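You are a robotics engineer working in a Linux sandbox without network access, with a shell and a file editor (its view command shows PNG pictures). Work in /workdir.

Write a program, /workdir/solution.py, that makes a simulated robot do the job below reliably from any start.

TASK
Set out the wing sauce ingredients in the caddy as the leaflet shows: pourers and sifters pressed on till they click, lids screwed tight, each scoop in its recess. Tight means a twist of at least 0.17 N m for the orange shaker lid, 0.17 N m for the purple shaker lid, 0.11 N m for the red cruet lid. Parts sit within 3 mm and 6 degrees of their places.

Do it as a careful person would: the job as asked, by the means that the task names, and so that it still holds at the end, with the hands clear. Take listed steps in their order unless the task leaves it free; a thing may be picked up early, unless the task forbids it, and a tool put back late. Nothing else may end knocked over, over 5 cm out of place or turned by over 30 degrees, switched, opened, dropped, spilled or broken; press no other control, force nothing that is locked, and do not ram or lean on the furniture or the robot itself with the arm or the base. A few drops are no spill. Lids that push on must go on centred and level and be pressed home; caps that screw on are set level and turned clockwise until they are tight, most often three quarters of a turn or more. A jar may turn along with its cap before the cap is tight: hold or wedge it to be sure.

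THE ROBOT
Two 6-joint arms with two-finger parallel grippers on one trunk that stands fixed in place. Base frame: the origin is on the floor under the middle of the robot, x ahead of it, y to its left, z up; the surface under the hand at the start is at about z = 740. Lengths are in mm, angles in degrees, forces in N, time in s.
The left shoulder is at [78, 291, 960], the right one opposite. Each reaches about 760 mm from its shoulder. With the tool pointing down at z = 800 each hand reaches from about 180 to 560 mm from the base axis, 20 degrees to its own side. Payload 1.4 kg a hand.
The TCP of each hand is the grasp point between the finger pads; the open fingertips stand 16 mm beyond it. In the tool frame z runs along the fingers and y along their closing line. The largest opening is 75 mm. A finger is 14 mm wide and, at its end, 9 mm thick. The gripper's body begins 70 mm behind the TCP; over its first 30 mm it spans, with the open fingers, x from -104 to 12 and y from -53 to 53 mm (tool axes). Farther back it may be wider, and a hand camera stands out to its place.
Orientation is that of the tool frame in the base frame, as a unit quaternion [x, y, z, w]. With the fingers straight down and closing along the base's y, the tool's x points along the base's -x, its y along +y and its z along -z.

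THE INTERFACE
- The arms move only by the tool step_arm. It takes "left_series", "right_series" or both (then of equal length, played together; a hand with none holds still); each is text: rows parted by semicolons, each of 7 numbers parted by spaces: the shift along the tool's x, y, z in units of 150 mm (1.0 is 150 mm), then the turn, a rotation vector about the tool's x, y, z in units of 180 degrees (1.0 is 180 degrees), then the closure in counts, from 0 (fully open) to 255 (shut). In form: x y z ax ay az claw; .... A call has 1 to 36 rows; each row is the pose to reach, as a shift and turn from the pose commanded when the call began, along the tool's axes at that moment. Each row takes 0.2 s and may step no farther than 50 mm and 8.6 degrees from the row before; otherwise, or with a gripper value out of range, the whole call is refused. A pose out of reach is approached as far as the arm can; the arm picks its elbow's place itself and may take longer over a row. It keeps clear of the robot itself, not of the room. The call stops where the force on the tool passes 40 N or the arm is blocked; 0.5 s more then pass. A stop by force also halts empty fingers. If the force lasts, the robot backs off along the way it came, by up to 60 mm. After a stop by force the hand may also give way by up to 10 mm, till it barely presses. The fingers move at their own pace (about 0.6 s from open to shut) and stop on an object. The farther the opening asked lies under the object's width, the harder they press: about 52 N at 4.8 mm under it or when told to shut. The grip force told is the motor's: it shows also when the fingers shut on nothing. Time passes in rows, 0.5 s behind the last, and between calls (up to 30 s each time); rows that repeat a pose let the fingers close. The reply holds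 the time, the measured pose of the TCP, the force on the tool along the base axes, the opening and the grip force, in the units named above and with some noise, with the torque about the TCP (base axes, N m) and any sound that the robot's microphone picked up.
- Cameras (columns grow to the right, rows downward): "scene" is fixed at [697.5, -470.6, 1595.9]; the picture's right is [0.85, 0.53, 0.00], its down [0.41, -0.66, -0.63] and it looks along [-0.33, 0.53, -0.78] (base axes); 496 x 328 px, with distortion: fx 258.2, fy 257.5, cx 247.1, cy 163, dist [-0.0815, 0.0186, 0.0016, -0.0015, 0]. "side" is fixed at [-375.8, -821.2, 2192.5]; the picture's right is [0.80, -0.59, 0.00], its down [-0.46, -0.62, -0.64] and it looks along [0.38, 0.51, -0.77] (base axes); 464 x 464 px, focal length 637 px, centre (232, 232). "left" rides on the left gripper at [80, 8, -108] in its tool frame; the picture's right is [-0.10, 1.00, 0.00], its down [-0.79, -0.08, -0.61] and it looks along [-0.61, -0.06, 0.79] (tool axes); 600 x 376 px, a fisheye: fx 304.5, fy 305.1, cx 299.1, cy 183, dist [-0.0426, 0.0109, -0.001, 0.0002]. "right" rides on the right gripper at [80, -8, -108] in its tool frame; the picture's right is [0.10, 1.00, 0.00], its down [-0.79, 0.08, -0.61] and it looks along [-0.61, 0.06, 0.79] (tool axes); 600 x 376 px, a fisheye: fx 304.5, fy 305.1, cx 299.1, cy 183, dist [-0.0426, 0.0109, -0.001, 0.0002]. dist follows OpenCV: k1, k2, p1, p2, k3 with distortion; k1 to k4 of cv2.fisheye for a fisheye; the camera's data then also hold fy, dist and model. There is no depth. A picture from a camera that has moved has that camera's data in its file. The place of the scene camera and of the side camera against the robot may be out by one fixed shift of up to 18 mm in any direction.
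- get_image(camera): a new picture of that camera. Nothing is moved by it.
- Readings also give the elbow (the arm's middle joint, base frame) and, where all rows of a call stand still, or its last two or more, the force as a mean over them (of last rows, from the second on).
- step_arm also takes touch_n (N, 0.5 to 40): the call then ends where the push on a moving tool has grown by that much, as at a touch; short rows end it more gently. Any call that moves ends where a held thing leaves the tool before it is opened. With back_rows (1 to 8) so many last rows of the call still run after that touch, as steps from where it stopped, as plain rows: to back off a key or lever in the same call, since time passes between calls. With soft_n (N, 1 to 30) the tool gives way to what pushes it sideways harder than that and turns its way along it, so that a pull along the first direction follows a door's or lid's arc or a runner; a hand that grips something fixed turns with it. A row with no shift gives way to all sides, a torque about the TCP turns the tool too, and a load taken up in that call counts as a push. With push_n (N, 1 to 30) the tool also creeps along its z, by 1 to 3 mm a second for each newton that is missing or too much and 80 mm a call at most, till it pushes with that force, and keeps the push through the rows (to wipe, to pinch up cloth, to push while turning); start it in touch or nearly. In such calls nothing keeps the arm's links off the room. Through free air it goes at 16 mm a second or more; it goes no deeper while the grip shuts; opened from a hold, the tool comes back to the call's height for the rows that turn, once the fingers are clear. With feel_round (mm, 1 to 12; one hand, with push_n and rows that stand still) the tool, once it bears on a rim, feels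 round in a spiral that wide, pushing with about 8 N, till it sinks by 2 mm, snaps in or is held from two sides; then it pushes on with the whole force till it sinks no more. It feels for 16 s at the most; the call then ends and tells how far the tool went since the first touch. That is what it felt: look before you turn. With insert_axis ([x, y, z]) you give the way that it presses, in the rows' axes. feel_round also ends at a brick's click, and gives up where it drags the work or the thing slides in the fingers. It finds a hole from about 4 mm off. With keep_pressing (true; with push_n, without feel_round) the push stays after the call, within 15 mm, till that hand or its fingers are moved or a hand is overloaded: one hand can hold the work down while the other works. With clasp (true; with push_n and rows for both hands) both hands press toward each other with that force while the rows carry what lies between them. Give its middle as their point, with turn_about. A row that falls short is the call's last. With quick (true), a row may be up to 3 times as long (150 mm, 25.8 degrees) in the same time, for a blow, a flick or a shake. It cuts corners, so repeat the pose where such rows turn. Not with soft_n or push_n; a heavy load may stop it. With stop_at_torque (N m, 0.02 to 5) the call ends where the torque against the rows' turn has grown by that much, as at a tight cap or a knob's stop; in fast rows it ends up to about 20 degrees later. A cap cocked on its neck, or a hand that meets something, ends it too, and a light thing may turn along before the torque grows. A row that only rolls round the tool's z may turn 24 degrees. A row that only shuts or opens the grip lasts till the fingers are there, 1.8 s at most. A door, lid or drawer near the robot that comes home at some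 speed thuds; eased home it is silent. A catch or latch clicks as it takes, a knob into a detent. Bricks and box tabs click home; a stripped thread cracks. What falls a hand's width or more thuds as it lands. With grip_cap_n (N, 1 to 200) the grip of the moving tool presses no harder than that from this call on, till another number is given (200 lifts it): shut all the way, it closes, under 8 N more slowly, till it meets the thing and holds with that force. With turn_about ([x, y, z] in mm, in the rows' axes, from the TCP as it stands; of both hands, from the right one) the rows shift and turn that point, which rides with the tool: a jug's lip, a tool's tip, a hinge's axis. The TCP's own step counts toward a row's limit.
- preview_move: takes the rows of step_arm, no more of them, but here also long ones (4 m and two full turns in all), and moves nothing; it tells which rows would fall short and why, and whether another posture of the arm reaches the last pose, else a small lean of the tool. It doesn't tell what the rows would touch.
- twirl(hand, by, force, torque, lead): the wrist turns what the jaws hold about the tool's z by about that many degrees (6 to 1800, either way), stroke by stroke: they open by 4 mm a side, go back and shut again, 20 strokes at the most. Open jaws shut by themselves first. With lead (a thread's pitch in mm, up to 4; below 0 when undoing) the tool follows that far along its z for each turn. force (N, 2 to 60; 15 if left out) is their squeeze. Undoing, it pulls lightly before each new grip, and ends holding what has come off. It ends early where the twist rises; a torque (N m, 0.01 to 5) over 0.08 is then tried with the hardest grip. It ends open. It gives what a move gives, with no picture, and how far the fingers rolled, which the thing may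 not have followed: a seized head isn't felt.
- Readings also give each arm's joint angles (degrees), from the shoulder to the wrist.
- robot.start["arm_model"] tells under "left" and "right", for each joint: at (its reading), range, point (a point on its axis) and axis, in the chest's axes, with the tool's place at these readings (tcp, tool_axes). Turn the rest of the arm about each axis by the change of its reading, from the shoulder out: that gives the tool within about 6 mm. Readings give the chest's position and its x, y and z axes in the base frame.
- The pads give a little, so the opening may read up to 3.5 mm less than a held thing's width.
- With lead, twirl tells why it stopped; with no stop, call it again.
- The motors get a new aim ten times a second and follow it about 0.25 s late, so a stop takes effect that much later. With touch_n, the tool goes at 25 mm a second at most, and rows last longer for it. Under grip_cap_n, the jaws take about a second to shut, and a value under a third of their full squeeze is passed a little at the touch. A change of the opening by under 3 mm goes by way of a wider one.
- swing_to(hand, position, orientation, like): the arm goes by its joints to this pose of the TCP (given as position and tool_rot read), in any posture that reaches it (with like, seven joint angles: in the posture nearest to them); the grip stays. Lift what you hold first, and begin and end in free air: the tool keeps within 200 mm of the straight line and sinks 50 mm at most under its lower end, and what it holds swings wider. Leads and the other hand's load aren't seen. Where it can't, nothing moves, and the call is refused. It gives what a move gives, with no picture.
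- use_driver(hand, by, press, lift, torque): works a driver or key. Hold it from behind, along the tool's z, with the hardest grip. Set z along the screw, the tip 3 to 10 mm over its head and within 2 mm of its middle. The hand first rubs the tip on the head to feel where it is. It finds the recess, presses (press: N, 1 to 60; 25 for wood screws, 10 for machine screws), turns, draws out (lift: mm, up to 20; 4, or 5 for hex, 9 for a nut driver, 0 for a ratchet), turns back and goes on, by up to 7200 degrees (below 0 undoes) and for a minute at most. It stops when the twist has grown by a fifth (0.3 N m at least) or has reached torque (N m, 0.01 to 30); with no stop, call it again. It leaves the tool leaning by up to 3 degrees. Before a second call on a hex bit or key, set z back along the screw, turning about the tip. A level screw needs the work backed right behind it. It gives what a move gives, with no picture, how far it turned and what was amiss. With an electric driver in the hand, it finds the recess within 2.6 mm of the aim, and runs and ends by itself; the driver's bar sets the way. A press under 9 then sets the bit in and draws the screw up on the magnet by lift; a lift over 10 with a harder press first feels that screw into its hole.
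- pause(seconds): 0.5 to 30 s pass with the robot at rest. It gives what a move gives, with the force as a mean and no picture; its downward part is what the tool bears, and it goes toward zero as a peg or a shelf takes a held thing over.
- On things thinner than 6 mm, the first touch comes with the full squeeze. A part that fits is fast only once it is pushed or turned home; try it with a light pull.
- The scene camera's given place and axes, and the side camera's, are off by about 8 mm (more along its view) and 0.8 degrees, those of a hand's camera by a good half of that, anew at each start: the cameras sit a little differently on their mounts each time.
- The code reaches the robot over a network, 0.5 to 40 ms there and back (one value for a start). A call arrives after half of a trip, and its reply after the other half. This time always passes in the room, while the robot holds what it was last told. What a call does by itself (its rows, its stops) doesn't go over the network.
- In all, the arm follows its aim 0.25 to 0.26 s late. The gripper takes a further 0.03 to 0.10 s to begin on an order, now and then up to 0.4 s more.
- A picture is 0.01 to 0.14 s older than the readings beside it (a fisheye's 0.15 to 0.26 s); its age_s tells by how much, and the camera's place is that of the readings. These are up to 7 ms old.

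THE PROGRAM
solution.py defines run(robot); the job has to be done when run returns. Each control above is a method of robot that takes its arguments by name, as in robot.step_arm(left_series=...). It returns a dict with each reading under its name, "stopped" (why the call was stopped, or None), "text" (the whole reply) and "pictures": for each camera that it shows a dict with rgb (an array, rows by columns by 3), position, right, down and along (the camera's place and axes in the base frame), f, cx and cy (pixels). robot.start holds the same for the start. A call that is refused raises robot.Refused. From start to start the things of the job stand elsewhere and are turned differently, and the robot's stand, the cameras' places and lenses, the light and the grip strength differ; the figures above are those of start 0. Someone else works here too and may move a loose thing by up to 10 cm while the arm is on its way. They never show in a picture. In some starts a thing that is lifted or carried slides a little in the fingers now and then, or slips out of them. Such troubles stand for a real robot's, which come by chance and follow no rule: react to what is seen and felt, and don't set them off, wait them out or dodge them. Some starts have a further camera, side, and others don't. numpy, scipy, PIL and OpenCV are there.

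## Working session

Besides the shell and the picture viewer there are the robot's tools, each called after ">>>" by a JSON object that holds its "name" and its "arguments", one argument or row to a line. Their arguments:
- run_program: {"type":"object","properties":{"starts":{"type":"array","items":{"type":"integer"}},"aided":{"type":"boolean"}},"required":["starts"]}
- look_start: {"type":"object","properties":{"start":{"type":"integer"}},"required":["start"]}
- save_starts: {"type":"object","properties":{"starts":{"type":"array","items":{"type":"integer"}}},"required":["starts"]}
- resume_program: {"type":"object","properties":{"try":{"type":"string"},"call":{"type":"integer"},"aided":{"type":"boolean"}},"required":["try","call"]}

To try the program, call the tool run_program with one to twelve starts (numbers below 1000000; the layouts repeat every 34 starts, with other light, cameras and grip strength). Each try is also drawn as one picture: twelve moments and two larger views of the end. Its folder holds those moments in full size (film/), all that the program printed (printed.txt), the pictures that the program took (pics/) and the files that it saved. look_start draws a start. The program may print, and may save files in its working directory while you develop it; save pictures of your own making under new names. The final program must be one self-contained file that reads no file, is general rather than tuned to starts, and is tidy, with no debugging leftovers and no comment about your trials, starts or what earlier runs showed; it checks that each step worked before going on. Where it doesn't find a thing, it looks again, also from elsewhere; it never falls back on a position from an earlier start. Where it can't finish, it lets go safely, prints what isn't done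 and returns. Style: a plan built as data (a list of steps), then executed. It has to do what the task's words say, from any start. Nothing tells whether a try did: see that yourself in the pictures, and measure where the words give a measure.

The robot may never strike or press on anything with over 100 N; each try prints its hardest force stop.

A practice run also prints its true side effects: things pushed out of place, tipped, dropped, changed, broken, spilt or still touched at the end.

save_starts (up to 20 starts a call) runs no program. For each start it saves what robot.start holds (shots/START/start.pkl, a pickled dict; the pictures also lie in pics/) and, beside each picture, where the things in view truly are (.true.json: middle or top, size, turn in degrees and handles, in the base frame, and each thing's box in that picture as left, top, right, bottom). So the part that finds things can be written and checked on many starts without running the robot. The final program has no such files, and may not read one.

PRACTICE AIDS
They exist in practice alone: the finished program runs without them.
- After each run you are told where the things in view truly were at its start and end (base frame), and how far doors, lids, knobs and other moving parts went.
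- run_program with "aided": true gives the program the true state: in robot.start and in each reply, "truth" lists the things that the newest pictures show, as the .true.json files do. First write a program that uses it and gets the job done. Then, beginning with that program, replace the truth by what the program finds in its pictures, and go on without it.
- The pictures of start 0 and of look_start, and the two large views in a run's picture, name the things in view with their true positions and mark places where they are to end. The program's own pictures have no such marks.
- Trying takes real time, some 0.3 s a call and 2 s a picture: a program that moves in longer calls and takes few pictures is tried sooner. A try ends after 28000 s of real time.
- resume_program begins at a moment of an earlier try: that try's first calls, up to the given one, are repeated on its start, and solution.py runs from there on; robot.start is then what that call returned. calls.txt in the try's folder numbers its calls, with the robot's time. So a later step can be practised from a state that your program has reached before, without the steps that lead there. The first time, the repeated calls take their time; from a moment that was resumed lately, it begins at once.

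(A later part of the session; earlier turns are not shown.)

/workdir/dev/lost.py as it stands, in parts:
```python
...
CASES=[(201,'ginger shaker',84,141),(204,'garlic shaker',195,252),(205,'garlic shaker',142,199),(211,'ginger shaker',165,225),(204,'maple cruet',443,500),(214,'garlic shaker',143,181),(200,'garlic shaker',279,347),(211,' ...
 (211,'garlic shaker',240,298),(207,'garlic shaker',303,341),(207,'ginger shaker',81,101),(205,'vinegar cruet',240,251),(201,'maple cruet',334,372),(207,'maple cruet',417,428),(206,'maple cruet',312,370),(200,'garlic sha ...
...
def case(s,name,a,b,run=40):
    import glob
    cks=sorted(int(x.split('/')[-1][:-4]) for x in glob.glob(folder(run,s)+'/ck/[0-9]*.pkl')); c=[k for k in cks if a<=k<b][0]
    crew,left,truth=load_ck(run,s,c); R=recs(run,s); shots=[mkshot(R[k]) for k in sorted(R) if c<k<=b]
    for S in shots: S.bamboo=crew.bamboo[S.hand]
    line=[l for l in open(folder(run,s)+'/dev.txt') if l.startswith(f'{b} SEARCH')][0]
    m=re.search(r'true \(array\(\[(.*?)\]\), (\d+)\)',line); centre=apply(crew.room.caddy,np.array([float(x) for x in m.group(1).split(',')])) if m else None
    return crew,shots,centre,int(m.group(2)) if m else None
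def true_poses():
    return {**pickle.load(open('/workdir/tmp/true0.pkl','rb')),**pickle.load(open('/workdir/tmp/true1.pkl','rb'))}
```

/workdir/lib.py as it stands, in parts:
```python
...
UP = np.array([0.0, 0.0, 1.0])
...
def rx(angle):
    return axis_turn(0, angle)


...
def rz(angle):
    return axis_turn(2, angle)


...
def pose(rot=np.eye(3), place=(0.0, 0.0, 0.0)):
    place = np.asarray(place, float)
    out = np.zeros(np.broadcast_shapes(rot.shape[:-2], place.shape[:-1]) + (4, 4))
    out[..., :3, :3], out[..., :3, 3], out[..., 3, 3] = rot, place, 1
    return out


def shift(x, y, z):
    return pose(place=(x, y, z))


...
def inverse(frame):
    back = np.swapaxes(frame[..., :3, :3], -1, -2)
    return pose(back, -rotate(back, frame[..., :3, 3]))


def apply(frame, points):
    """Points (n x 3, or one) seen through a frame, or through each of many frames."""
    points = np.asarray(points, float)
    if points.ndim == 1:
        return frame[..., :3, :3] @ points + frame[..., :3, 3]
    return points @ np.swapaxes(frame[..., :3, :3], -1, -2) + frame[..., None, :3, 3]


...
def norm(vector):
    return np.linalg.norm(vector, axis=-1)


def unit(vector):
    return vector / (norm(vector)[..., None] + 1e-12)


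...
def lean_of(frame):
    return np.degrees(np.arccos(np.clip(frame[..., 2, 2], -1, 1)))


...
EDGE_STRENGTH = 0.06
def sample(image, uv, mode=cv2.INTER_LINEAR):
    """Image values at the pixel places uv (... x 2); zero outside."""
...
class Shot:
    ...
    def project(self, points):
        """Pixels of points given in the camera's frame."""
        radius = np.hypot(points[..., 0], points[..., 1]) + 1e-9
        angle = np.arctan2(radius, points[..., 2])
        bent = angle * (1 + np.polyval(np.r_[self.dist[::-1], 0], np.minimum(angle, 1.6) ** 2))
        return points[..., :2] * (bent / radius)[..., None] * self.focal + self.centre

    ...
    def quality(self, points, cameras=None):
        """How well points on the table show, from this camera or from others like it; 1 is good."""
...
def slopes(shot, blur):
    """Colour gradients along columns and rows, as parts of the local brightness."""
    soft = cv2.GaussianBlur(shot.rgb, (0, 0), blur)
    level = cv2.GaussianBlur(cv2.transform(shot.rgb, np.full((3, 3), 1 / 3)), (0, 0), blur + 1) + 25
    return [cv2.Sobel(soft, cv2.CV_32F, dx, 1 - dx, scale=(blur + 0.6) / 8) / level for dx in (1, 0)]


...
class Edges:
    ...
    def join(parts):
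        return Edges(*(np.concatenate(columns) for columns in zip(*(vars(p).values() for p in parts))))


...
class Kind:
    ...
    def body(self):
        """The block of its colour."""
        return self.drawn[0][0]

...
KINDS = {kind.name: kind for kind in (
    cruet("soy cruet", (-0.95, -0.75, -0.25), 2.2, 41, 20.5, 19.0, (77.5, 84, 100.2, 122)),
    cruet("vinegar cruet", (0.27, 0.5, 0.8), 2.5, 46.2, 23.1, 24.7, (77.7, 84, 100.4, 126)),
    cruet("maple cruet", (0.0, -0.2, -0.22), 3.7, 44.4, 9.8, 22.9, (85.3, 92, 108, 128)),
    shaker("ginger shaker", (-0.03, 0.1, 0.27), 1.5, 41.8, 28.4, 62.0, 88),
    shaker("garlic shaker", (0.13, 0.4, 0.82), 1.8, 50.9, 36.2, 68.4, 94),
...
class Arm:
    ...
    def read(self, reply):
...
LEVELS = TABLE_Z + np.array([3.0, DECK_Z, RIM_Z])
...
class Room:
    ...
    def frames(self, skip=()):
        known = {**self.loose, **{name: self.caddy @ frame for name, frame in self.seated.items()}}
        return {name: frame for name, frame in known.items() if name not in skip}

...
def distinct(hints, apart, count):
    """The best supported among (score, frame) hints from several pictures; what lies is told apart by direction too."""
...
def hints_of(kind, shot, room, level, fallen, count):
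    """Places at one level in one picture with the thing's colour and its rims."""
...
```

```bash
cd /workdir && cat src/10_plan.py src/04_arm.py src/05_planning.py
```

```text
# ---------------------------------------------------------------------------- the plan


@dataclass(frozen=True)
class Step:
    """Seats a thing at a place in its host's frame (the caddy's, without a host).

    Stages keep the leaflet's order; within one, the order is free. entry is the way from the rim
    down to the seat, twist the least that a lid has to be tightened with, in N m.
    """
    stage: int
    action: object
    name: str
    place: tuple
    entry: float
    host: str = ""
    twist: float = 0.0

    @property
    def exacting(self):
        """Whether the thing has to be held quite true to go onto its seat."""
        return KINDS[self.name].family != "bottle"

    def seat(self, seated):
        return (seated[self.host] if self.host else pose()) @ shift(*self.place)


PLAN = [
    Step(1, set_in, "soy cruet", (COLUMNS[0], WELL_Y, 10), 23.8),
    Step(1, set_in, "vinegar cruet", (COLUMNS[1], WELL_Y, 10), 23.8),
    Step(1, set_in, "ginger shaker", (COLUMNS[2], WELL_Y, 10), 23.8),
    Step(1, set_in, "garlic shaker", (COLUMNS[3], WELL_Y, 10), 23.8),
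    Step(1, set_in, "maple cruet", (COLUMNS[4], WELL_Y, 10), 23.8),
    Step(2, press_on, "blue pourer", (0, 0, 111.5), 10.5, "soy cruet"),
    Step(2, press_on, "beige pourer", (0, 0, 115.5), 10.5, "vinegar cruet"),
    Step(3, press_on, "yellow sifter", (0, 0, 81.3), 6.7, "ginger shaker"),
    Step(3, press_on, "white sifter", (0, 0, 87.3), 6.7, "garlic shaker"),
    Step(4, screw_on, "red cruet lid", (0, 0, 116.4), 11.6, "maple cruet", 0.11),
    Step(4, screw_on, "purple shaker lid", (0, 0, -3.3), 12.4, "white sifter", 0.17),
    Step(4, screw_on, "orange shaker lid", (0, 0, -3.3), 12.4, "yellow sifter", 0.17),
    Step(5, set_in, "half tablespoon scoop", (COLUMNS[1], BOWL_Y, 13), 5),
    Step(5, set_in, "half teaspoon scoop", (COLUMNS[2], BOWL_Y, 13), 5),
    Step(5, set_in, "teaspoon scoop", (COLUMNS[3], BOWL_Y, 13), 5),
    Step(5, set_in, "tablespoon scoop", (COLUMNS[4], BOWL_Y, 13), 5),
]


def seats_of(steps):
    """Where these steps' things end, in the caddy's frame."""
    seats = {}
    for step in PLAN:
        seats[step.name] = step.seat(seats)
    return {step.name: seats[step.name] for step in steps}


def effort(room, step):
    """What it takes to grip a step's thing where it is, and to hold it at its seat; HOPELESS at the most."""
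    here, seat = room.frames().get(step.name), room.caddy @ seats_of(PLAN)[step.name]
    return np.minimum([HOPELESS if here is None else hold_costs(room, step.name, here).min(),
                       hold_costs(room, step.name, seat, step.exacting).min()], HOPELESS)


def most_urgent(room, steps):
    """A step whose thing has gone astray, or the one that would suffer most by waiting for the others."""
    def regret(step):
        later = room.imagine(seats_of([other for other in steps if other is not step]))
        return (effort(later, step) - effort(room, step)).sum()
    steps = [step for step in steps if step.name not in room.frames()] or steps
    return max(steps, key=regret) if len(steps) > 1 else steps[0]


def at_its_turn(room, step):
    """The room as it will be when a step's stage begins."""
    return room.imagine(seats_of([other for other in PLAN if other.stage < step.stage]))


def arrange(room):
    """The plan for this room: only where the bottles would bar a recess do the scoops behind them go first."""
    efforts = {step: (effort(room, step)[1], effort(at_its_turn(room, step), step)[1])
               for step in PLAN if KINDS[step.name].family == "scoop"}
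    if not any(now < later == HOPELESS for now, later in efforts.values()):
        return list(PLAN)
    early = [step for step, (now, later) in efforts.items() if later > now + DETOUR]
    return [replace(step, stage=0) for step in early] + [step for step in PLAN if step not in early]


def bring_forward(crew, step):
    """Moves a thing to where it can wait, if the things of earlier stages would shut it in."""
    room, later = crew.room, at_its_turn(crew.room, step)
    if step.name in room.loose and effort(later, step)[0] > effort(room, step)[0] + DETOUR:
        move_on(crew, step.name, hold_costs(later, step.name, room.caddy @ seats_of(PLAN)[step.name], True), later)


def persist(crew, subject, action, tries=4):
    """Tries an action till it works, keeping away from the poses that failed; tells whether it did."""
    crew.room.barred = crew.failures.setdefault(subject, [])
    for _ in range(tries):
        try:
            crew.goal = None
            if crew.caddy_lost:
                crew.refind_caddy()
            action()
            return True
        except MISHAPS as setback:
            print(f"{subject}: {setback}")
            recover(crew)
            if crew.goal is not None:
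                crew.room.barred.append(crew.goal)
            put_away(crew)
            if isinstance(setback, Impasse):
                break
    return False


def look_over(crew, left):
    """Looks at the scoops, which nothing holds in place; those that are off their seats come back onto the list."""
    room = crew.room
    hand = min(SIDE, key=lambda hand: norm(shoulder(hand) - room.caddy[:3, 3]))
    shots = crew.scan(hand, apply(room.caddy, [[block.x, block.y, DECK_Z] for block in RECESSES]), [], 3)
    shots = [shot for shot in shots if crew.see_caddy(shot, crew.cover(shot))]
    for step in PLAN:
        if KINDS[step.name].family == "scoop" and step.name not in [other.name for other in left]:
            seat = step.seat(room.seated)
            misses = np.array([check_seat(crew, shot, step.name, seat)[0] for shot in shots])
            if (misses > 5).any() and not (misses <= 5).any():
                print(f"{step.name}: it has not stayed in its recess")
                room.lose(step.name, apply(room.caddy, seat[:3, 3]))
                left.append(step)


def work(crew, left, stage):
    """One round through a stage; takes the steps that are done off the list."""
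    undone = [step.name for step in left]
    steps = [step for step in left if step.stage == stage and step.host not in undone]
    while steps:
        step = most_urgent(crew.room, steps)
        steps.remove(step)
        if persist(crew, step.name, partial(step.action, crew, step)):
            left.remove(step)
        if not steps and all(other.stage <= stage for other in left):
            persist(crew, "scoops", partial(look_over, crew, left))


def carry_out(crew, left):
    """Each stage gets three rounds before the next begins; what is left then gets two more."""
    if not crew.surveyed:
        if not persist(crew, "survey", crew.survey, 3):
            return
        left[:] = arrange(crew.room)
    for step in left:
        if step.stage > 1 and not crew.room.seated:
            persist(crew, step.name, partial(bring_forward, crew, step), 3)
    stages = list(range(PLAN[-1].stage + 1))
    for stage in sorted(3 * stages) + sorted(2 * stages):
        work(crew, left, stage)


def run(robot):
    crew, left = Crew(robot), list(PLAN)
    try:
        carry_out(crew, left)
    except MISHAPS as trouble:
        print(f"Stopping: {trouble}")
    with suppress(*MISHAPS):
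        put_away(crew)
        for hand in SIDE:
            persist(crew, f"{hand} hand", partial(crew.park, hand))
    print("Not done: " + ", ".join(step.name for step in left) if left else "The caddy is set out.")
# ---------------------------------------------------------------------------- arms

CALL_ROWS = 36
STIFFNESS = np.radians([80.0, 80.0, 80.0, 10.0, 10.0, 10.0])
FRICTION = np.array([0.13, 0.28, 0.22, 0.16, 0.16, 0.16])
GRIP_POINT = np.array([0.0, 0.0, 9.0])


class Setback(Exception):
    """Something did not go as planned."""


class Impasse(Setback):
    """A setback that another try is unlikely to mend."""


MISHAPS = Setback, ValueError  # The latter comes from a fit or a choice that has nothing to go by.


class Arm:
    """Moves one arm. Poses are true ones: the calibration turns them into readings and back.

    The joints are soft springs, so the commands lead them by what friction, the load and any
    wanted push ask for.
    """

    def __init__(self, robot, hand, calibration):
        self.robot, self.hand, self.calibration = robot, hand, calibration
        self.closure, self.weight, self.heard, self.stop, self.moved = 0, 0.0, "", None, False
        self.play, self.joints = np.zeros(6), None
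        self.read(robot.start)
        self.command = self.joints
        self.lens = Shot(robot.start["pictures"][hand], hand)
        cover_gripper(self.lens, nominal_mount(hand))

    def read(self, reply):
        hand = self.hand
        reading = pose(Rotation.from_quat(reply[hand + "_tool_rot"]).as_matrix(), reply[hand + "_position"])
        self.opening = reply[hand + "_width"]
        self.force = np.array(reply.get(hand + "_mean force", reply[hand + "_contact_force"]), float)
        self.moment = np.array(reply[hand + "_moment"], float)
        self.heard += str(reply.get("heard", ""))
        joints = joints_for(hand, reading)
        self.play, self.joints = self.play if self.joints is None else self.play_at(joints), joints

    def play_at(self, joints):
        """The side of its play on which each gear lies after a straight way to these joints."""
        return np.clip(self.play + (joints - self.joints) / 0.25, -1, 1)

    @property
    def tool(self):
        return self.calibration.tool(self.hand, self.joints, self.play)

    @property
    def push(self):
        """How hard the tool, or what it holds, bears down."""
        return self.force[2] + self.weight

    def joints_at(self, tools):
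        joints = self.calibration.readings(self.hand, tools)
        for _ in range(2):
            joints = self.calibration.readings(self.hand, tools, joints, self.play_at(joints))
        if not ((joints > JOINT_LOW + [0, 0, 17, 0, 0, 0]) & (joints < JOINT_HIGH)).all():
            raise Setback("a pose is out of reach")
        return joints

    def lead(self, joints, push=0.0):
        """The lead that carries the load and bears down by push."""
        tools = forward(self.hand, joints[..., None, :] + np.vstack([np.zeros(6), 1e-3 * np.eye(6)]))[0]
        heights = apply(tools, GRIP_POINT)[..., 2] / 1000
        return (heights[..., 1:] - heights[..., :1]) * (self.weight - push) / np.radians(1e-3) / STIFFNESS

    def send(self, rows):
        """Runs through rows of joint commands; tells whether all of them were run."""
        rows = np.clip(rows, JOINT_LOW, JOINT_HIGH)
        for first in range(0, len(rows), CALL_ROWS):
            part = rows[first:first + CALL_ROWS]
            steps = twist(inverse(forward(self.hand, self.command)[0]) @ forward(self.hand, part)[0])
            series = "; ".join(" ".join(f"{v:.6f}" for v in step / np.repeat([150, 180], 3)) + f" {self.closure}"
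                               for step in steps)
            try:
                reply = self.robot.step_arm(**{self.hand + "_series": series})
            except self.robot.Refused as refusal:
                raise Setback(str(refusal)) from refusal
            short = [key for key in reply if key.startswith(self.hand + " hand out")]
            self.stop = reply["stopped"] or (short[0] if short else None)
            self.read(reply)
            self.command, self.moved = part[-1], True
            if self.stop:
                self.command = self.joints + (0 if "measured" in self.stop else self.lead(self.joints))
                return False
        return True

    def pace(self, rows, speed, start):
        """Rows along a way through the joints: at most speed mm a second, eased at both ends."""
        rows = np.vstack([start, rows])
        tools = forward(self.hand, rows)[0]
        steps = twist(inverse(tools[:-1]) @ tools[1:])
        turning = min(7.0, 1.5 + speed / 25)
        lengths = np.max([norm(steps[:, :3]) / (0.2 * speed), norm(steps[:, 3:]) / turning,
                          np.abs(np.diff(rows, axis=0)).max(1) / 10], 0)
        way = np.r_[0, np.cumsum(lengths + 1e-6)]
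        count = int(np.ceil(way[-1] + min(2, way[-1])))
        shares = np.minimum(np.minimum(np.arange(1, count + 1), np.arange(count, 0, -1)), 3)
        marks = way[-1] * np.cumsum(shares) / shares.sum()
        return np.stack([np.interp(marks, way, column) for column in rows.T], -1)

    def drive(self, way, speed, push=0.0, rest=0):
        """Takes the joints along a way; push is reached during its first rows."""
        way = self.pace(way, speed, self.joints)
        rub, rubs = np.zeros(6), []
        for step in np.diff(np.vstack([self.joints, way]), axis=0):
            rub = np.clip(rub + step / 0.08, -1, 1)
            rubs.append(rub)
        leads, before = self.lead(way, push), self.command - self.joints
        blend = np.minimum(np.arange(1, len(way) + 1) / min(len(way), 3), 1)[:, None]
        rows = np.vstack([self.command, way + before + blend * (leads - before) + FRICTION * rubs])
        tools = forward(self.hand, rows)[0]
        strides = twist(inverse(tools[:-1]) @ tools[1:])
        counts = np.ceil(np.maximum(norm(strides[:, :3]) / 46, norm(strides[:, 3:]) / 8) + 1e-9).astype(int)
        rows = np.vstack([np.linspace(a, b, n + 1)[1:] for a, b, n in zip(rows, rows[1:], counts)] + [rows[-1]] * rest)
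        play = self.play
        whole = self.send(rows)
        if whole and len(way) > 8:
            for step in np.diff(way, axis=0):
                play = np.clip(play + step / 0.25, -1, 1)
            self.play = play
        return whole

    def move(self, tools, speed=200.0):
        """Through free air; learns from where the arm came to rest."""
        way = self.joints_at(tools)
        if not self.drive(way, speed, rest=2):
            raise Setback(self.stop)
        miss = self.joints - way[-1]
        off = forward(self.hand, self.joints)[0][:3, 3] - forward(self.hand, way[-1])[0][:3, 3]
        pressed = (self.force + self.weight * UP) @ unit(off)
        if abs(self.push) > 5 or (norm(off) > 6 and pressed > 4):
            raise Setback("the hand met something")
        self.command = self.command + np.clip(miss - 0.65 * np.clip(miss, -0.4, 0.4), -1.5, 1.5)

    def slide(self, tool, speed=80.0):
        self.move(between(self.tool, tool, 8), speed)

    def bear(self, tool, push, speed=30.0):
        """Toward a pose at which the tool is to bear on something."""
        return self.drive(self.joints_at(between(self.tool, tool, 4)), speed, push, rest=3)

    def settle(self, tool, within=0.8, point=GRIP_POINT, tries=6):
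        """Comes to a pose; what counts is how far a point of the tool's frame is off, sideways above all."""
        for _ in range(tries):
            if norm((apply(self.tool, point) - apply(tool, point)) * [1, 1, 0.6]) < within:
                break
            self.slide(tool, 50)

    def stir(self, tool, pivot, radius, swing, push):
        """Rubs round a pose in a widening spiral, swinging about an upright, so that a part finds its hole."""
        count = np.arange(1, 37)
        growth = (0.25 + 0.75 * count / 32) * (count <= 32)
        circles = rotate(rz(45 * count), [radius, 0, 0]) * growth[:, None]
        turns = rz(swing * growth * np.sin(count * np.pi / 6.4))
        way = self.joints_at(pose(turns, pivot + circles) @ shift(*-pivot) @ tool)
        self.send(way + self.lead(way, push))

    def strength(self):
        """The hardest push that the wrist can give here before the arm counts as blocked."""
        return 11.0 / np.abs(self.lead(self.joints, self.weight + 1.0)[3:5]).max()

    def aim_fingers(self, width):
        """The fingers go to this opening with the next move."""
        self.closure = int(np.clip(round(255 * (1 - width / 75)), 0, 255))

    def grip(self, width):
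        self.aim_fingers(width)
        self.send(np.tile(self.command, (4, 1)))

    def grasp(self, width):
        """Shuts the fingers; tells whether they stop on something of this width."""
        self.grip(0)
        return -5 < self.opening - width < 2.5

    def come_to_rest(self):
        for _ in range(4):
            before = self.tool
            self.read(self.robot.pause(seconds=0.5))
            if norm(twist(inverse(before) @ self.tool)) < 1.0:
                break

    def look(self):
        self.come_to_rest()
        shot = Shot(self.robot.get_image(camera=self.hand)["pictures"][self.hand], self.hand, self.opening)
        shot.joints, shot.play = self.joints, self.play
        shot.camera = self.calibration.camera(self.hand, shot.joints, shot.play)
        cover_gripper(shot, self.calibration.mount[self.hand])
        return shot
# ---------------------------------------------------------------------------- planning

# The hand as balls (x, y, z, radius) in the tool's frame; a finger's y counts from its pad.
TIP_BALLS = np.array([[x, 4.5, z, 4.5] for z in (11.3, 4) for x in (2.5, -4)])
FINGER_BALLS = np.vstack([TIP_BALLS] + [[[x, y, z, radius] for x in xs] for xs, y, z, radius in (
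    ((-31.5,), 2.5, 3, 2.5), ((-31.5, -23, -14), 9.5, 3, 2.5), ((-28, -17), 5.7, -1, 5.7), ((-28, -13, 1.5), 6, -9, 6),
    ((-49.5, -38, 2.5), 4, -20.5, 4), ((-49.5, -37, -24, -11, 2.5), 15, -20.5, 4.5),
    ((-76, -62, 1.5), 5, -37, 5), ((-76, -60, -45, -30, -14, 1.5), 20, -37, 5.5),
    ((-86, -66, -45, -24, -4), 13, -55, 12))])
BODY_BALLS = np.array([[x, y, -79, 15] for x in (-2, -30, -60, -90) for y in (-40, -13, 13, 40)]
                      + [[x, y, -75, 5] for x in (7, -99) for y in (-48, 48)]
                      + [[-44, 0, z, 31] for z in (-115, -150, -180)] + [[x, 0, -122, 11] for x in (15, 35, 55)]
                      + [[87, y, -118, 19] for y in (-8, 8)])
NO_LOAD = np.zeros((0, 4))
PLATE = Block(400, 900, 0, PLATE_Z - 69, PLATE_Z, x=PLATE_X - 200)
ROBOT_BLOCKS = (PLATE, disc(90, 0, 1700), disc(134, PLATE_Z, 1020, x=60, y=300), disc(134, PLATE_Z, 1020, x=60, y=-300))
PLAN_LOW, PLAN_HIGH = JOINT_LOW + [8, 8, 26, 7, 10, 8], JOINT_HIGH - [8, 8, 17, 7, 10, 8]


def hand_balls(opening, more=NO_LOAD):
    finger = np.vstack([FINGER_BALLS, more]) + [0, opening / 2, 0, 0]
    return np.vstack([finger, finger * [1, -1, 1, 1], BODY_BALLS])


def block_balls(blocks, frame):
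    """Balls that fill out a thing's blocks."""
    balls = []
    for block in blocks:
        radius = min(block.width, block.depth, block.high - block.low) / 2
        spans = (block.width, block.depth, block.high - block.low)
        ticks = [np.linspace(-1, 1, 1 + int(np.ceil((span - 2 * radius) / 16))) * (span / 2 - radius) for span in spans]
        places = np.stack(np.meshgrid(*ticks), -1).reshape(-1, 3) + [block.x, block.y, (block.low + block.high) / 2]
        balls.append(np.c_[apply(frame, places), np.full(len(places), radius)])
    return np.vstack(balls)


def reach_margin(calibration, hand, tools):
    """Degrees between the joints and their limits; negative where a pose is out of reach."""
    q = calibration.readings(hand, tools)
    return np.minimum(q - PLAN_LOW, PLAN_HIGH - q).min(-1)


def clearance(hand, tools, balls, obstacles, far=40.0):
    """For each pose, the least distance from the arm to the obstacles, (frame, block) each."""
    shape, tools = tools.shape[:-2], tools.reshape(-1, 4, 4)
    q = joints_for(hand, tools)
    elbow, wrist, cuff = np.moveaxis(forward(hand, q)[1][:, 1:], 1, 0)
    motor = cuff + 62 * (rz(-SIDE[hand] * q[:, 0]) @ ry(q[:, 1:4].sum(1) - 180))[:, :, 0]
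    limbs = np.stack([motor, wrist, 0.7 * wrist + 0.3 * elbow, 0.4 * wrist + 0.6 * elbow], 1)
    places = np.concatenate([apply(tools, balls[:, :3]), limbs], 1)
    radii, least = np.r_[balls[:, 3], 40, 40, 36, 36], np.full(len(tools), far)
    lowest = (places[..., 2] - radii).min(1)
    for frame, block in obstacles:
        back = inverse(frame)
        near = block.distance(apply(back, tools[:, :3, 3])) < 330
        if frame[2, 2] > 0.99:
            near &= lowest < frame[2, 3] + block.high + far
        if near.any():
            least[near] = np.minimum(least[near], (block.distance(apply(back, places[near])) - radii).min(1))
    return least.reshape(shape)


def body_clearance(calibration, hand, tools, opening, load=NO_LOAD):
    """The arm's distance from the robot's body, reckoned as its guard does: by the readings."""
    read = forward(hand, calibration.readings(hand, tools))[0]
    return clearance(hand, read, np.vstack([hand_balls(opening), load]), [(pose(), block) for block in ROBOT_BLOCKS])


def heading_of(tools):
    return np.degrees(np.arctan2(-tools[..., 0, 1], tools[..., 1, 1]))


def stance_of(hand, tools):
    """Tool poses as place, heading (from the arm's own bearing) and tilt."""
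    heading, place = heading_of(tools), tools[..., :3, 3]
    tilt = np.degrees(np.arctan2((tools[..., :3, 2] * rz(heading)[..., 0]).sum(-1), -tools[..., 2, 2]))
    return np.concatenate([place, np.stack([wrap(heading - bearing(hand, place)), tilt], -1)], -1)


def tools_of(hand, stances):
    return tool_pose(stances[..., :3], stances[..., 3] + bearing(hand, stances[..., :3]), stances[..., 4])


class Roadmap:
    """Stances drawn by chance between two tool poses, for finding a free way from one to the other.

    gaps gives three margins for each of many poses: from the room, the robot's body and the joints' limits.
    The bolder the map (0, 1, 2), the farther it strays and the closer it passes things.
    """
    SCALE = np.array([1, 1, 0.6, 1.5, 2.0])

    def __init__(self, hand, tools, gaps, keep_tilt, boldness):
        self.hand, self.gaps, self.verdicts = hand, gaps, {}
        self.margins = np.array([[(28, 15, 5)[boldness]], [15 - 5 * boldness], [15 - 5 * boldness]])
        self.ends = ends = stance_of(hand, tools)
        self.slants = twist(inverse(tools_of(hand, ends)) @ tools)
        self.at_ends = gaps(tools)[:, None] - [1 + boldness ** 3, 1 + boldness]
        rng, count = np.random.default_rng(boldness), 260 * (1 + 2 * boldness)
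        spread = np.array([90, 90, 60, 35, 0 if keep_tilt else 18]) * rng.uniform(0.1, 1.3 + boldness / 2, (count, 1))
        part = np.clip(rng.uniform(-0.2 * boldness, 1 + 0.2 * boldness, (count, 1)), 0, 1)
        loose = ends[0] + part * (ends[1] - ends[0]) + [0, 0, 50, 0, 0] + spread * rng.standard_normal((count, 5))
        nodes = np.vstack([ends + [0, 0, rise, 0, 0] for rise in (25, 50, 85, 120, 160)] + [loose])
        self.nodes = np.vstack([ends, nodes[self.free(nodes)][:110 + 40 * boldness]])

    def tools(self, stances):
        """The poses for these stances; near the ends they take on the slant of the closing line there."""
        from_ends = norm((stances[:, None] - self.ends) * self.SCALE) + 1e-6
        shares = np.maximum(1 - from_ends / 150, 0) * from_ends[:, ::-1] / from_ends.sum(1, keepdims=True)
        return tools_of(self.hand, stances) @ from_twist(shares @ self.slants)

    def free(self, stances):
        from_ends, tools = norm((stances[:, None] - self.ends) * [1, 1, 0.3, 1.5, 2.0]), self.tools(stances)
        needed = np.minimum(self.margins, (self.at_ends + 0.2 * from_ends).min(-1))
        return (self.gaps(tools) > needed).all(0)

    def leg(self, first, second):
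        start, end = self.nodes[[first, second]]
        return np.linspace(start, end, 2 + int(norm((end - start) * self.SCALE) / 8))[1:]

    def is_open(self, *pair):
        if pair not in self.verdicts:
            self.verdicts[pair] = self.free(self.leg(*pair)).all()
        return self.verdicts[pair]

    def straightened(self, way):
        corners = [0]
        while corners[-1] != 1:
            corners.append(next(node for node in way[::-1] if self.is_open(corners[-1], node)))
        return self.tools(np.vstack([self.leg(*pair) for pair in zip(corners, corners[1:])]))

    def route(self):
        """Tool poses on a free way; None without one."""
        costs, way = (norm((self.nodes[:, None] - self.nodes) * self.SCALE) + 25) ** 1.5, [0, 1]
        for _ in range(500):
            blocked = next((pair for pair in zip(way, way[1:]) if not self.is_open(*pair)), None)
            if blocked is None:
                return self.straightened(way)
            costs[blocked] = costs[blocked[::-1]] = np.inf
            lengths, before = dijkstra(costs, indices=1, return_predecessors=True)
            if not np.isfinite(lengths[0]):
                break
            way = [0]
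            while way[-1] != 1:
                way.append(before[way[-1]])
        return None
```

```bash
cd /workdir && cat dev/lost.py; cat dev/cfg.json; sed -n 1,200p dev/xd.py
```

```text
# cases of lost things: (start,name,first call,last call)
CASES=[(201,'ginger shaker',84,141),(204,'garlic shaker',195,252),(205,'garlic shaker',142,199),(211,'ginger shaker',165,225),(204,'maple cruet',443,500),(214,'garlic shaker',143,181),(200,'garlic shaker',279,347),(211,'vinegar cruet',452,509),
 (211,'garlic shaker',240,298),(207,'garlic shaker',303,341),(207,'ginger shaker',81,101),(205,'vinegar cruet',240,251),(201,'maple cruet',334,372),(207,'maple cruet',417,428),(206,'maple cruet',312,370),(200,'garlic shaker',259,279)]
import re
def case(s,name,a,b,run=40):
    import glob
    cks=sorted(int(x.split('/')[-1][:-4]) for x in glob.glob(folder(run,s)+'/ck/[0-9]*.pkl')); c=[k for k in cks if a<=k<b][0]
    crew,left,truth=load_ck(run,s,c); R=recs(run,s); shots=[mkshot(R[k]) for k in sorted(R) if c<k<=b]
    for S in shots: S.bamboo=crew.bamboo[S.hand]
    line=[l for l in open(folder(run,s)+'/dev.txt') if l.startswith(f'{b} SEARCH')][0]
    m=re.search(r'true \(array\(\[(.*?)\]\), (\d+)\)',line); centre=apply(crew.room.caddy,np.array([float(x) for x in m.group(1).split(',')])) if m else None
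    return crew,shots,centre,int(m.group(2)) if m else None
def true_poses():
    return {**pickle.load(open('/workdir/tmp/true0.pkl','rb')),**pickle.load(open('/workdir/tmp/true1.pkl','rb'))}
{"calls": 1300, "modes": {"30": {"drop": ["bottle"], "only": [], "rounds": 1}, "31": {"drop": ["bottle"], "only": [], "rounds": 1}, "0": {"drop": ["bottle"], "only": [], "rounds": 1}, "1": {"drop": ["bottle"], "only": [], "rounds": 1}, "2": {"drop": ["bottle"], "only": [], "rounds": 1}, "3": {"drop": ["bottle"], "only": [], "rounds": 1}, "7": {"drop": ["bottle"], "only": [], "rounds": 1}, "10": {"drop": ["bottle"], "only": [], "rounds": 1}, "4": {"drop": ["pourer", "sifter", "lid", "scoop"], "rounds": 1}, "12": {"drop": ["pourer", "sifter", "lid", "scoop"], "rounds": 1}, "23": {"only": ["beige pourer"], "rounds": 1}, "16": {"only": ["half teaspoon scoop"], "rounds": 1}}}import json,traceback,contextlib
R=None; CREW=None
def short(n): return n.replace('half ','h').replace('tablespoon','TB').replace('teaspoon','ts').replace(' scoop','').split()[0]
def N(): return R.base+len(R.log)
def say(*a): print(N(),*a,flush=True)
def tcaddy():
    c=R.truth.get('bamboo caddy'); return None if c is None else pose(rz(c['yaw']),[*c['centre'][:2],740])
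def tin(n):
    """true frame in the caddy"""
    t=R.truth.get(n)
    if t is None or tcaddy() is None: return None
    F=inverse(tcaddy())@pose(rz(t['yaw']),[*t['centre'][:2],t['centre'][2]-t['size'][2]/2])
    return F@shift(0,t['size'][1]/2-t['size'][0]/2,0) if 'scoop' in n else F
def tstr(n):
    F=tin(n); return 'no truth' if F is None else f"true {F[:3,3].round(1)} yaw {yaw_of(F):.0f} tilt {R.truth[n]['tilt']}"
def hook(owner,name):
    def deco(f):
        old=owner[name] if isinstance(owner,dict) else getattr(owner,name)
        new=lambda *a,**k: f(old,*a,**k)
        if isinstance(owner,dict): owner[name]=new
        else: setattr(owner,name,new)
    return deco
G=globals()
@hook(Track,'see')
def _(old,s,shot,base,hidden,doubt=None,turns=(0,)):
    before=s.frame; ok=old(s,shot,base,hidden,doubt,turns); ch=twist(inverse(before)@s.frame); F=inverse(CREW.room.caddy)@base@s.frame; T=tin(s.kind.name)
    shot.rec['fits'].append((s.kind.name,inverse(shot.camera)@base@s.frame,s.support,s.shown,ok,inverse(shot.camera)@base@before,R.truth.get(s.kind.name)))
    if doubt is not None or not ok or s.kind.name in CREW.room.seated:
        say(f'   see {short(s.kind.name)} {"ok" if ok else "NO"} sup {s.support:.2f} seen {s.shown:.2f} ch {ch.round(1)} lean {lean_of(F):.1f}',('' if T is None else f'err {(F-T)[:3,3].round(1)}'))
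    return ok
@hook(Crew,'see_caddy')
def _(old,s,shot,hidden=None):
    b=inverse(shot.camera)@s.room.caddy; fit=old(s,shot,hidden)
    if fit is not None: shot.rec['fits'].append(('caddy',fit.frame,fit.support,fit.seen,True,b,R.truth.get('bamboo caddy'))); shot.rec['camera']=shot.camera
    if s.surveyed:
        d=twist(inverse(s.room.caddy)@shot.camera@b) if fit else 0
        say('   caddy',('--' if fit is None else f'sup {fit.support:.2f} seen {fit.seen:.2f} surprise {fit.surprise:.1f} d {d.round(1)}'))
    return fit
@hook(G,'take')
def _(old,crew,name,hand,leaving):
    say('take',short(name),hand); r=old(crew,name,hand,leaving); a=crew.arm
    say('  taken stance',stance_of(hand,a.tool).round(0),'open',a.opening,'in hand',crew.held.frame[:3,3].round(1),'F',a.force.round(1),tstr(name)); return r
@hook(G,'close_on')
def _(old,crew,track,tool_at,rise,width):
    try: return old(crew,track,tool_at,rise,width)
    finally: a=crew.arm; say('  closed off',(apply(a.tool,GRIP_POINT)-apply(tool_at(track.frame),GRIP_POINT)).round(1),'opening',a.opening,'/',width,'F',a.force.round(1))
def _pl(name):
    @hook(Placing,name)
    def _(old,s,*a):
        try: return old(s,*a)
        finally: say(f'  {name} off {twist(inverse(s.room.caddy@s.seat)@s.arm.tool@s.held.frame).round(1)} push {s.arm.push:.1f} heard {s.arm.heard!r} stop {s.arm.stop}',stance_of(s.arm.hand,s.arm.tool)[3:].round(0) if name=='approach' else '',tstr(s.held.kind.name))
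for _n in ('approach','descend','tap','press','let_go'): _pl(_n)
@hook(Arm,'stir')
def _(old,a,*b): say('  STIR',b[2:]); return old(a,*b)
@hook(Arm,'bear')
def _(old,a,tool,push,*b,**k):
    r=old(a,tool,push,*b,**k); R.extra.append(('bear',N(),R.tag,a.hand,tool,a.tool,push,a.force,a.moment,a.heard,a.stop,a.opening)); return r
@hook(G,'leave')
def _(old,crew,step,placing,*a):
    r=old(crew,step,placing,*a); say('  left',r,tstr(step.name),'seat',placing.seat[:3,3].round(1)); return r
@hook(G,'check_seat')
def _(old,crew,shot,name,seat):
    r=old(crew,shot,name,seat); say('  check_seat',short(name),np.round(r[0],1)); return r
@hook(G,'tighten')
def _(old,crew,step):
    n=len(R.extra); checkpoint(R,'tighten '+step.name,(crew,LEFT))
    try: return old(crew,step)
    finally:
        B=[e for e in R.extra[n:] if isinstance(e,tuple) and e[0]=='bear' and e[6]==2]
        say('  twists',' '.join(f'{heading_of(e[5]):.0f}:{e[8][2]:.2f}' for e in B),tstr(step.name))
@hook(G,'persist')
def _(old,crew,name,action,tries=4):
    R.tag=name; n=N(); t=time.process_time(); f=getattr(action,'func',action); isstep=name in KINDS and f is not bring_forward
    if isstep: checkpoint(R,'before '+name,(crew,LEFT))
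    r=old(crew,name,action,tries)
    if N()>n: say('STEP',f.__name__,name,r,N()-n,'calls cpu %.0f'%(time.process_time()-t)); R.save()
    if name in CFG.get('stop',()) and isstep: raise SystemExit
    return r
@hook(Crew,'survey')
def _(old,s):
    old(s); R.extra.append(('state',s.calibration.state,dict(s.calibration.mount)))
    say('survey',s.calibration.state[-3:].round(0),'trays',len(s.room.trays),'leaf',s.room.leaflet is not None,' '.join(f'{short(n)}:'+('MISSING' if n not in s.room.loose else '?' if tin(n) is None else '%.0f'%norm((inverse(s.room.caddy)@s.room.loose[n]-tin(n))[:2,3])) for n in KINDS),'cpu %.0f'%time.process_time())
    checkpoint(R,'survey',(s,LEFT))
def watch(o,t):
    n=t['name']; d=np.array(t['centre'])-o['centre']
    if CREW is not None and CREW.held is not None and CREW.held.kind.name==n: return
    if norm(d)>3.5 or abs(t['tilt']-o['tilt'])>4 or (n=='bamboo caddy' and norm(d)>1.5): say('  !! MOVED',short(n),d,'to',t['centre'],'yaw',o['yaw'],t['yaw'],'tilt',o['tilt'],t['tilt'])
@hook(Arm,'send')
def _(old,a,rows):
    if N()>CFG.get('calls',1500): raise SystemExit
    r=old(a,rows); h=CREW and CREW.held
    if h and a is CREW.arm: R.extra.append(('held',N(),h.kind.name,a.tool,h.frame,R.truth.get(h.kind.name),a.opening,CREW.room.caddy))
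    if not r: say('  STOP',a.stop,'F',a.force.round(1),stance_of(a.hand,a.tool).round(0))
    return r
CFG=json.load(open('/workdir/dev/cfg.json'))
def run(robot):
    global R,CREW,LEFT
    R=robot=Recorder(robot); R.watch=watch; resumed=robot.start['clock']>1
    try:
        if resumed:
            CREW,LEFT=restore(robot,CFG['ck']); pass
            for a in CREW.arms.values():
                j=a.joints; a.read(robot.start); a.command=a.command+a.joints-j; cover_gripper(a.lens,CREW.calibration.mount[a.hand]); say('resumed',a.hand,(a.joints-j).round(1))
        else: keep_lens(robot); CREW,LEFT=Crew(robot),list(PLAN)
        with open('dev.txt','w') as f, contextlib.redirect_stdout(f): carry_out(CREW,LEFT); [persist(CREW,h+' hand',partial(CREW.park,h)) for h in SIDE]
    except SystemExit: pass
    except Exception: traceback.print_exc(file=sys.stdout)
    finally:
        robot.save()
        for n,F in seats_of(PLAN).items():
            T=tin(n)
            if T is not None and n not in [s.name for s in LEFT]: print(short(n),*(T-F)[:3,3].round().astype(int),'y%.0f'%wrap(yaw_of(T),KINDS[n].period or 1),'t%d'%R.truth[n]['tilt'],end='|')
        print('\n'+''.join(l[:110]+'\n' for l in open('dev.txt').read().splitlines() if l[:1].isalpha() and not l.startswith('CK'))[-700:],end='')
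        print('LEFT',[short(s.name) for s in LEFT],'calls',N(),'cpu %.0f'%time.process_time())
MODE={}; TODROP=[]; DRNG=None; ARMED=False; ROUNDS={}
@hook(G,'run')
def _(old,robot):
    global DRNG
    L=json.load(open('/workdir/dev/layouts.json')); T=robot.start['truth']
    l=min(L,key=lambda l:sum(norm(np.array(t['centre'])-L[l].get(t['name'],t['centre'])) for t in T))
    MODE.update(CFG.get('modes',{}).get(l,{})); TODROP[:]=[n for n in KINDS if KINDS[n].family in MODE.get('drop',())]; DRNG=np.random.default_rng(int(l)+CFG.get('seed',0)); print('layout',l,end=' ')
    return old(robot)
class Opener:
    def __init__(s,r,h,c): s.r,s.h,s.c=r,h,c; s.Refused=r.Refused
    def step_arm(s,**k):
        rows=k[s.h+'_series'].split('; '); rows[-5:]=[' '.join(x.split()[:6])+f' {s.c}' for x in rows[-5:]]
        return s.r.step_arm(**{s.h+'_series':'; '.join(rows)})
@hook(Crew,'go')
def _(old,s,tool,high=False):
    global ARMED
    ARMED=s.held is not None and s.held.kind.name in TODROP
    try: return old(s,tool,high)
    finally: ARMED=False
@hook(Arm,'send')
def _(old,a,rows):
    global ARMED
    if not ARMED or len(rows)<9: return old(a,rows)
    ARMED=False; name=CREW.held.kind.name; TODROP.remove(name); k=int(DRNG.integers(6,len(rows)+1)); total=len(rows); rows=rows[:k]
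    if k>30: old(a,rows[:k-20]); rows=rows[k-20:]
    a.robot=Opener(R,a.hand,int(np.clip(255*(1-(a.opening+12)/75),0,255)))
    try: old(a,rows)
    finally: a.robot=R
    say('DROP',name,f'row {k}/{total} foot',(inverse(CREW.room.caddy)@a.tool@CREW.held.frame)[:3,3].round(0)); raise Setback('dropped')
@hook(Crew,'search')
def _(old,s,name,seat):
    checkpoint(R,'search '+name,(s,LEFT)); t=time.process_time()
    try: return old(s,name,seat)
    finally:
        F=s.room.frames().get(name); T=R.truth.get(name); C=tcaddy()
        say('SEARCH',name,'none' if F is None else f'found {apply(inverse(s.room.caddy)@F,KINDS[name].top/2*UP).round(0)} lean {lean_of(F):.0f}','true',None if T is None or C is None else (apply(inverse(C),T['centre']).round(0),T['tilt']),'cpu %.0f'%(time.process_time()-t))
@hook(G,'persist')
def _(old,crew,name,action,tries=4):
    f=getattr(action,'func',action)
    if name in KINDS and f is not bring_forward:
        ROUNDS[name]=ROUNDS.get(name,0)+1
        if ROUNDS[name]>MODE.get('rounds',9) or (KINDS[name].family!='bottle' and name not in MODE.get('only',KINDS)): return False
        tries+=name in TODROP
    return old(crew,name,action,tries)
```

```bash
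cd /workdir && cat > dev/tum.py <<'E'
GLASS = (-0.05, 0.3, 0.8)
def like(colour, colours, bamboo):
    best, ratios = 0, np.maximum((colours + 8) / (bamboo + 8), 0.01)
    for glare in (0.0, 0.15, 0.4):
        miss = np.log(ratios / (np.exp(colour) + glare * np.array([1, 1.3, 2])))
        light = miss.mean(-1)
        hue = norm(miss - light[..., None])
        best = np.maximum(best, (1 - 0.6 * glare) / (1 + hue ** 2 / 0.12 + light ** 2 / 0.7))
    return best
def silhouette(block, eyes):
    sides = int(np.clip((block.high - block.low) / 9 + 1, 2, 7))
    angle = np.radians(np.r_[[0, 180] * sides, 30:151:30, 210:331:30])[:, None]
    part = np.r_[np.repeat(np.linspace(0.12, 0.88, sides), 2), [1] * 5, [0] * 5]
    ray = unit((block.low + block.high) / 2 * UP - eyes)[:, None]
    across = unit(np.cross(UP, ray))
    outward = np.cos(angle) * across + np.sin(angle) * np.cross(ray, across)
    level = unit(outward * [1, 1, 0])
    places = (block.width / 2 - block.corner) * np.sign(level) + block.corner * level
    return places + (block.low + part[:, None] * (block.high - block.low)) * UP, outward
@lru_cache(maxsize=8)
def softened(shot): return cv2.GaussianBlur(shot.rgb,(0,0),2.0)
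def estrength(shot, blur, uv, normal):
    by_column, by_row = (sample(slope, uv) for slope in slopes(shot, blur))
    nx, ny = normal[..., :1].astype(np.float32), normal[..., 1:].astype(np.float32)
    across, along = by_column * nx + by_row * ny, by_row * nx - by_column * ny
    return np.maximum(np.sqrt(np.einsum("...k,...k->...", across, across)) - 0.5 * np.sqrt(np.einsum("...k,...k->...", along, along)), 0)
def gauge(kind, frames, shots, blur, detail=False):
    total, weights, det = 0, 0.1, []
    for shot in shots:
        views = inverse(shot.camera) @ frames
        eyes = inverse(views)[:, :3, 3]
        places, outward = (np.concatenate(c, 1) for c in zip(*(silhouette(block, eyes) for block, _, sides, _ in kind.drawn if sides)))
        uv = shot.project(apply(views, places))
        normal = unit(shot.project(apply(views, places + outward)) - uv)
        strength = estrength(shot, blur, uv, normal)
        clear = sample(shot.clear, uv, cv2.INTER_NEAREST)
        edge = np.where(clear, strength / (strength + EDGE_STRENGTH), 0.25).mean(1)
        pts = np.array([[0, 0, 14], [0, 0, 22], [0, 0, kind.top - 12]]) if kind.family == 'bottle' else np.array([[0,0,kind.body.high/2]]*3)
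        colours = sample(softened(shot), shot.project(apply(views, pts)))
        col = like(np.array(kind.colour), colours[:, :2], shot.bamboo).mean(1)
        if kind.family == 'bottle': col = col * like(np.array(GLASS), colours[:, 2], shot.bamboo) ** 0.5
        w = shot.quality(frames[:, :3, 3])
        total, weights = total + w * edge * col ** CP, weights + w
        det.append((edge, col, w))
    return (total / weights, det) if detail else total / weights
CP=0.35
def frames_of(kind, states):
    rot = rz(states[:, 3]) @ rx(states[:, 4]) @ rz(states[:, 5])
    lean = np.radians(states[:, 4])
    rest = np.abs(np.sin(lean)) * kind.solids[0].width / 2 + np.abs(np.cos(lean)) * kind.top / 2 * 0.8
    return pose(rot, states[:, :3] + rest[:, None] * UP) @ shift(0, 0, -0.4 * kind.top)
def tumble(kind, places, shots, room, seed=0):
    rng = np.random.default_rng(seed)
    places = np.repeat(places, 36, 0)
    states = np.c_[places[:, :2], room.level(places), rng.uniform([0, 20, 0], [360, 120, 90], (len(places), 3))]
    for keep, count, spread, blur in ((120, 30, 1.0, 2.5), (60, 40, 0.55, 2.5), (30, 60, 0.3, 1.5), (20, 60, 0.16, 1.5), (20, 60, 0.08, 1.5)):
        tries = states[:, None] + spread * np.array([14, 14, 7, 25, 18, 40]) * rng.standard_normal((len(states), count, 6))
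        tries[:, 0] = states
        merits = gauge(kind, frames_of(kind, tries.reshape(-1, 6)), shots, blur).reshape(-1, count)
        order = np.argsort(-merits.max(1))[:keep]
        states, best = tries[order, merits.argmax(1)[order]], merits.max(1)[order]
    return list(zip(best, frames_of(kind, states)))
E
./p2 <<'E'
exec(open('/workdir/dev/lost.py').read()); exec(open('/workdir/dev/tum.py').read())
import time
TP=true_poses(); out={}
for (s,name,a,b) in CASES[PART::2]:
    crew,shots,centre,tilt=case(s,name,a,b); room=crew.room; kind=KINDS[name]
    shots=shots[:6]; t=time.process_time()
    H=[h for shot in shots for h in hints_of(kind,shot,room,LEVELS[0],True,5)+hints_of(kind,shot,room,LEVELS[1],True,5)+hints_of(kind,shot,room,LEVELS[0],False,5)+hints_of(kind,shot,room,LEVELS[2],False,5)]
    out[s,a]=H
    H=[(sc,pose(place=apply(F,0.4*kind.top*UP))) for sc,F in H]
    places=np.array([F[:3,3] for F in distinct(H,25,10)]); t1=time.process_time()
    res=tumble(kind,places,shots,room); T=TP.get((s,a))
    T=T[1] if isinstance(T,tuple) else T
    print(s,name,len(shots),'tilt',tilt,'t %.0f %.0f'%(t1-t,time.process_time()-t1),'near',norm((places-centre)[:,:2]).min().round(), 'true gauge',None if T is None else gauge(kind,T[None],shots,1.5).round(2))
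    print('    ',' | '.join('%.2f d%.0f l%.0f a%.0f'%(m,norm(apply(F,kind.top/2*UP)-centre),lean_of(F),-1 if T is None else np.degrees(np.arccos(np.clip(F[:3,2]@T[:3,2],-1,1)))) for m,F in res[:6]),flush=True)
pickle.dump(out,open(f'/workdir/tmp/hints{PART}.pkl','wb'))
E
```

```text
201 ginger shaker 6 tilt 90 t 10 4 near 161.0 true gauge [0.33]
     0.58 d412 l135 a60 | 0.57 d404 l137 a71 | 0.56 d402 l136 a75 | 0.55 d420 l131 a51 | 0.54 d432 l64 a38 | 0.53 d425 l130 a51
205 garlic shaker 6 tilt 90 t 9 4 near 18.0 true gauge [0.41]
     0.52 d26 l115 a37 | 0.52 d15 l114 a33 | 0.52 d37 l136 a76 | 0.52 d18 l114 a34 | 0.52 d11 l116 a35 | 0.52 d12 l117 a36
204 maple cruet 6 tilt 90 t 7 4 near 12.0 true gauge [0.48]
     0.52 d6 l92 a4 | 0.51 d11 l100 a10 | 0.50 d6 l107 a17 | 0.50 d2 l99 a9 | 0.48 d14 l97 a8 | 0.48 d25 l112 a22
200 garlic shaker 6 tilt 100 t 9 5 near 11.0 true gauge [0.54]
     0.57 d3 l103 a4 | 0.55 d5 l92 a7 | 0.55 d2 l109 a10 | 0.54 d17 l123 a24 | 0.53 d5 l99 a1 | 0.52 d3 l51 a150
211 garlic shaker 6 tilt 90 t 8 5 near 14.0 true gauge [0.42]
     0.49 d30 l38 a60 | 0.48 d194 l148 a118 | 0.47 d190 l131 a117 | 0.47 d189 l146 a123 | 0.47 d23 l42 a56 | 0.46 d187 l123 a143
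207 ginger shaker 6 tilt 90 t 11 4 near 8.0 true gauge [0.56]
     0.56 d2 l90 a3 | 0.56 d24 l121 a38 | 0.55 d9 l95 a9 | 0.54 d26 l130 a50 | 0.53 d7 l67 a27 | 0.52 d30 l118 a35
201 maple cruet 6 tilt 90 t 7 4 near 17.0 true gauge [0.38]
     0.49 d18 l101 a19 | 0.45 d266 l124 a137 | 0.42 d352 l102 a82 | 0.42 d292 l86 a157 | 0.41 d309 l144 a122 | 0.40 d88 l39 a103
206 maple cruet 6 tilt 0 t 6 3 near 2.0 true gauge [0.26]
     0.43 d213 l133 a132 | 0.43 d140 l122 a122 | 0.42 d133 l119 a119 | 0.42 d191 l88 a88 | 0.42 d203 l50 a50 | 0.41 d199 l94 a94
204 garlic shaker 6 tilt 90 t 10 4 near 25.0 true gauge [0.41]
     0.52 d273 l113 a70 | 0.51 d279 l112 a70 | 0.51 d262 l34 a103 | 0.49 d271 l108 a74 | 0.49 d276 l88 a66 | 0.49 d258 l34 a103
211 ginger shaker 6 tilt 122 t 11 4 near 16.0 true gauge [0.3]
     0.50 d110 l138 a38 | 0.50 d97 l137 a42 | 0.48 d91 l143 a39 | 0.47 d100 l140 a35 | 0.47 d103 l92 a87 | 0.45 d110 l121 a70
214 garlic shaker 6 tilt 52 t 9 5 near 21.0 true gauge [0.55]
     0.52 d19 l42 a14 | 0.50 d13 l69 a19 | 0.50 d16 l48 a10 | 0.49 d171 l69 a31 | 0.49 d22 l47 a7 | 0.49 d22 l37 a24
211 vinegar cruet 6 tilt 104 t 9 3 near 8.0 true gauge [0.62]
     0.62 d5 l107 a3 | 0.61 d3 l100 a5 | 0.60 d3 l99 a6 | 0.58 d16 l122 a19 | 0.57 d6 l118 a13 | 0.57 d10 l109 a5
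207 garlic shaker 6 tilt 90 t 9 4 near 9.0 true gauge [0.43]
     0.51 d23 l41 a56 | 0.51 d24 l42 a55 | 0.51 d20 l37 a56 | 0.48 d22 l40 a57 | 0.48 d20 l33 a65 | 0.47 d29 l45 a48
205 vinegar cruet 3 tilt 90 t 4 2 near 17.0 true gauge [0.41]
     0.55 d103 l17 a77 | 0.55 d102 l15 a78 | 0.55 d48 l23 a103 | 0.54 d50 l22 a102 | 0.54 d105 l19 a77 | 0.54 d116 l27 a71
207 maple cruet 3 tilt 90 t 5 2 near 33.0 true gauge [0.48]
     0.54 d26 l121 a33 | 0.50 d4 l90 a2 | 0.49 d35 l118 a30 | 0.48 d228 l110 a109 | 0.47 d70 l21 a110 | 0.47 d45 l118 a31
200 garlic shaker 6 tilt 33 t 8 5 near 16.0 true gauge [0.5]
     0.53 d13 l26 a29 | 0.52 d8 l35 a11 | 0.52 d5 l36 a5 | 0.52 d6 l36 a19 | 0.51 d5 l34 a6 | 0.51 d7 l39 a22
```

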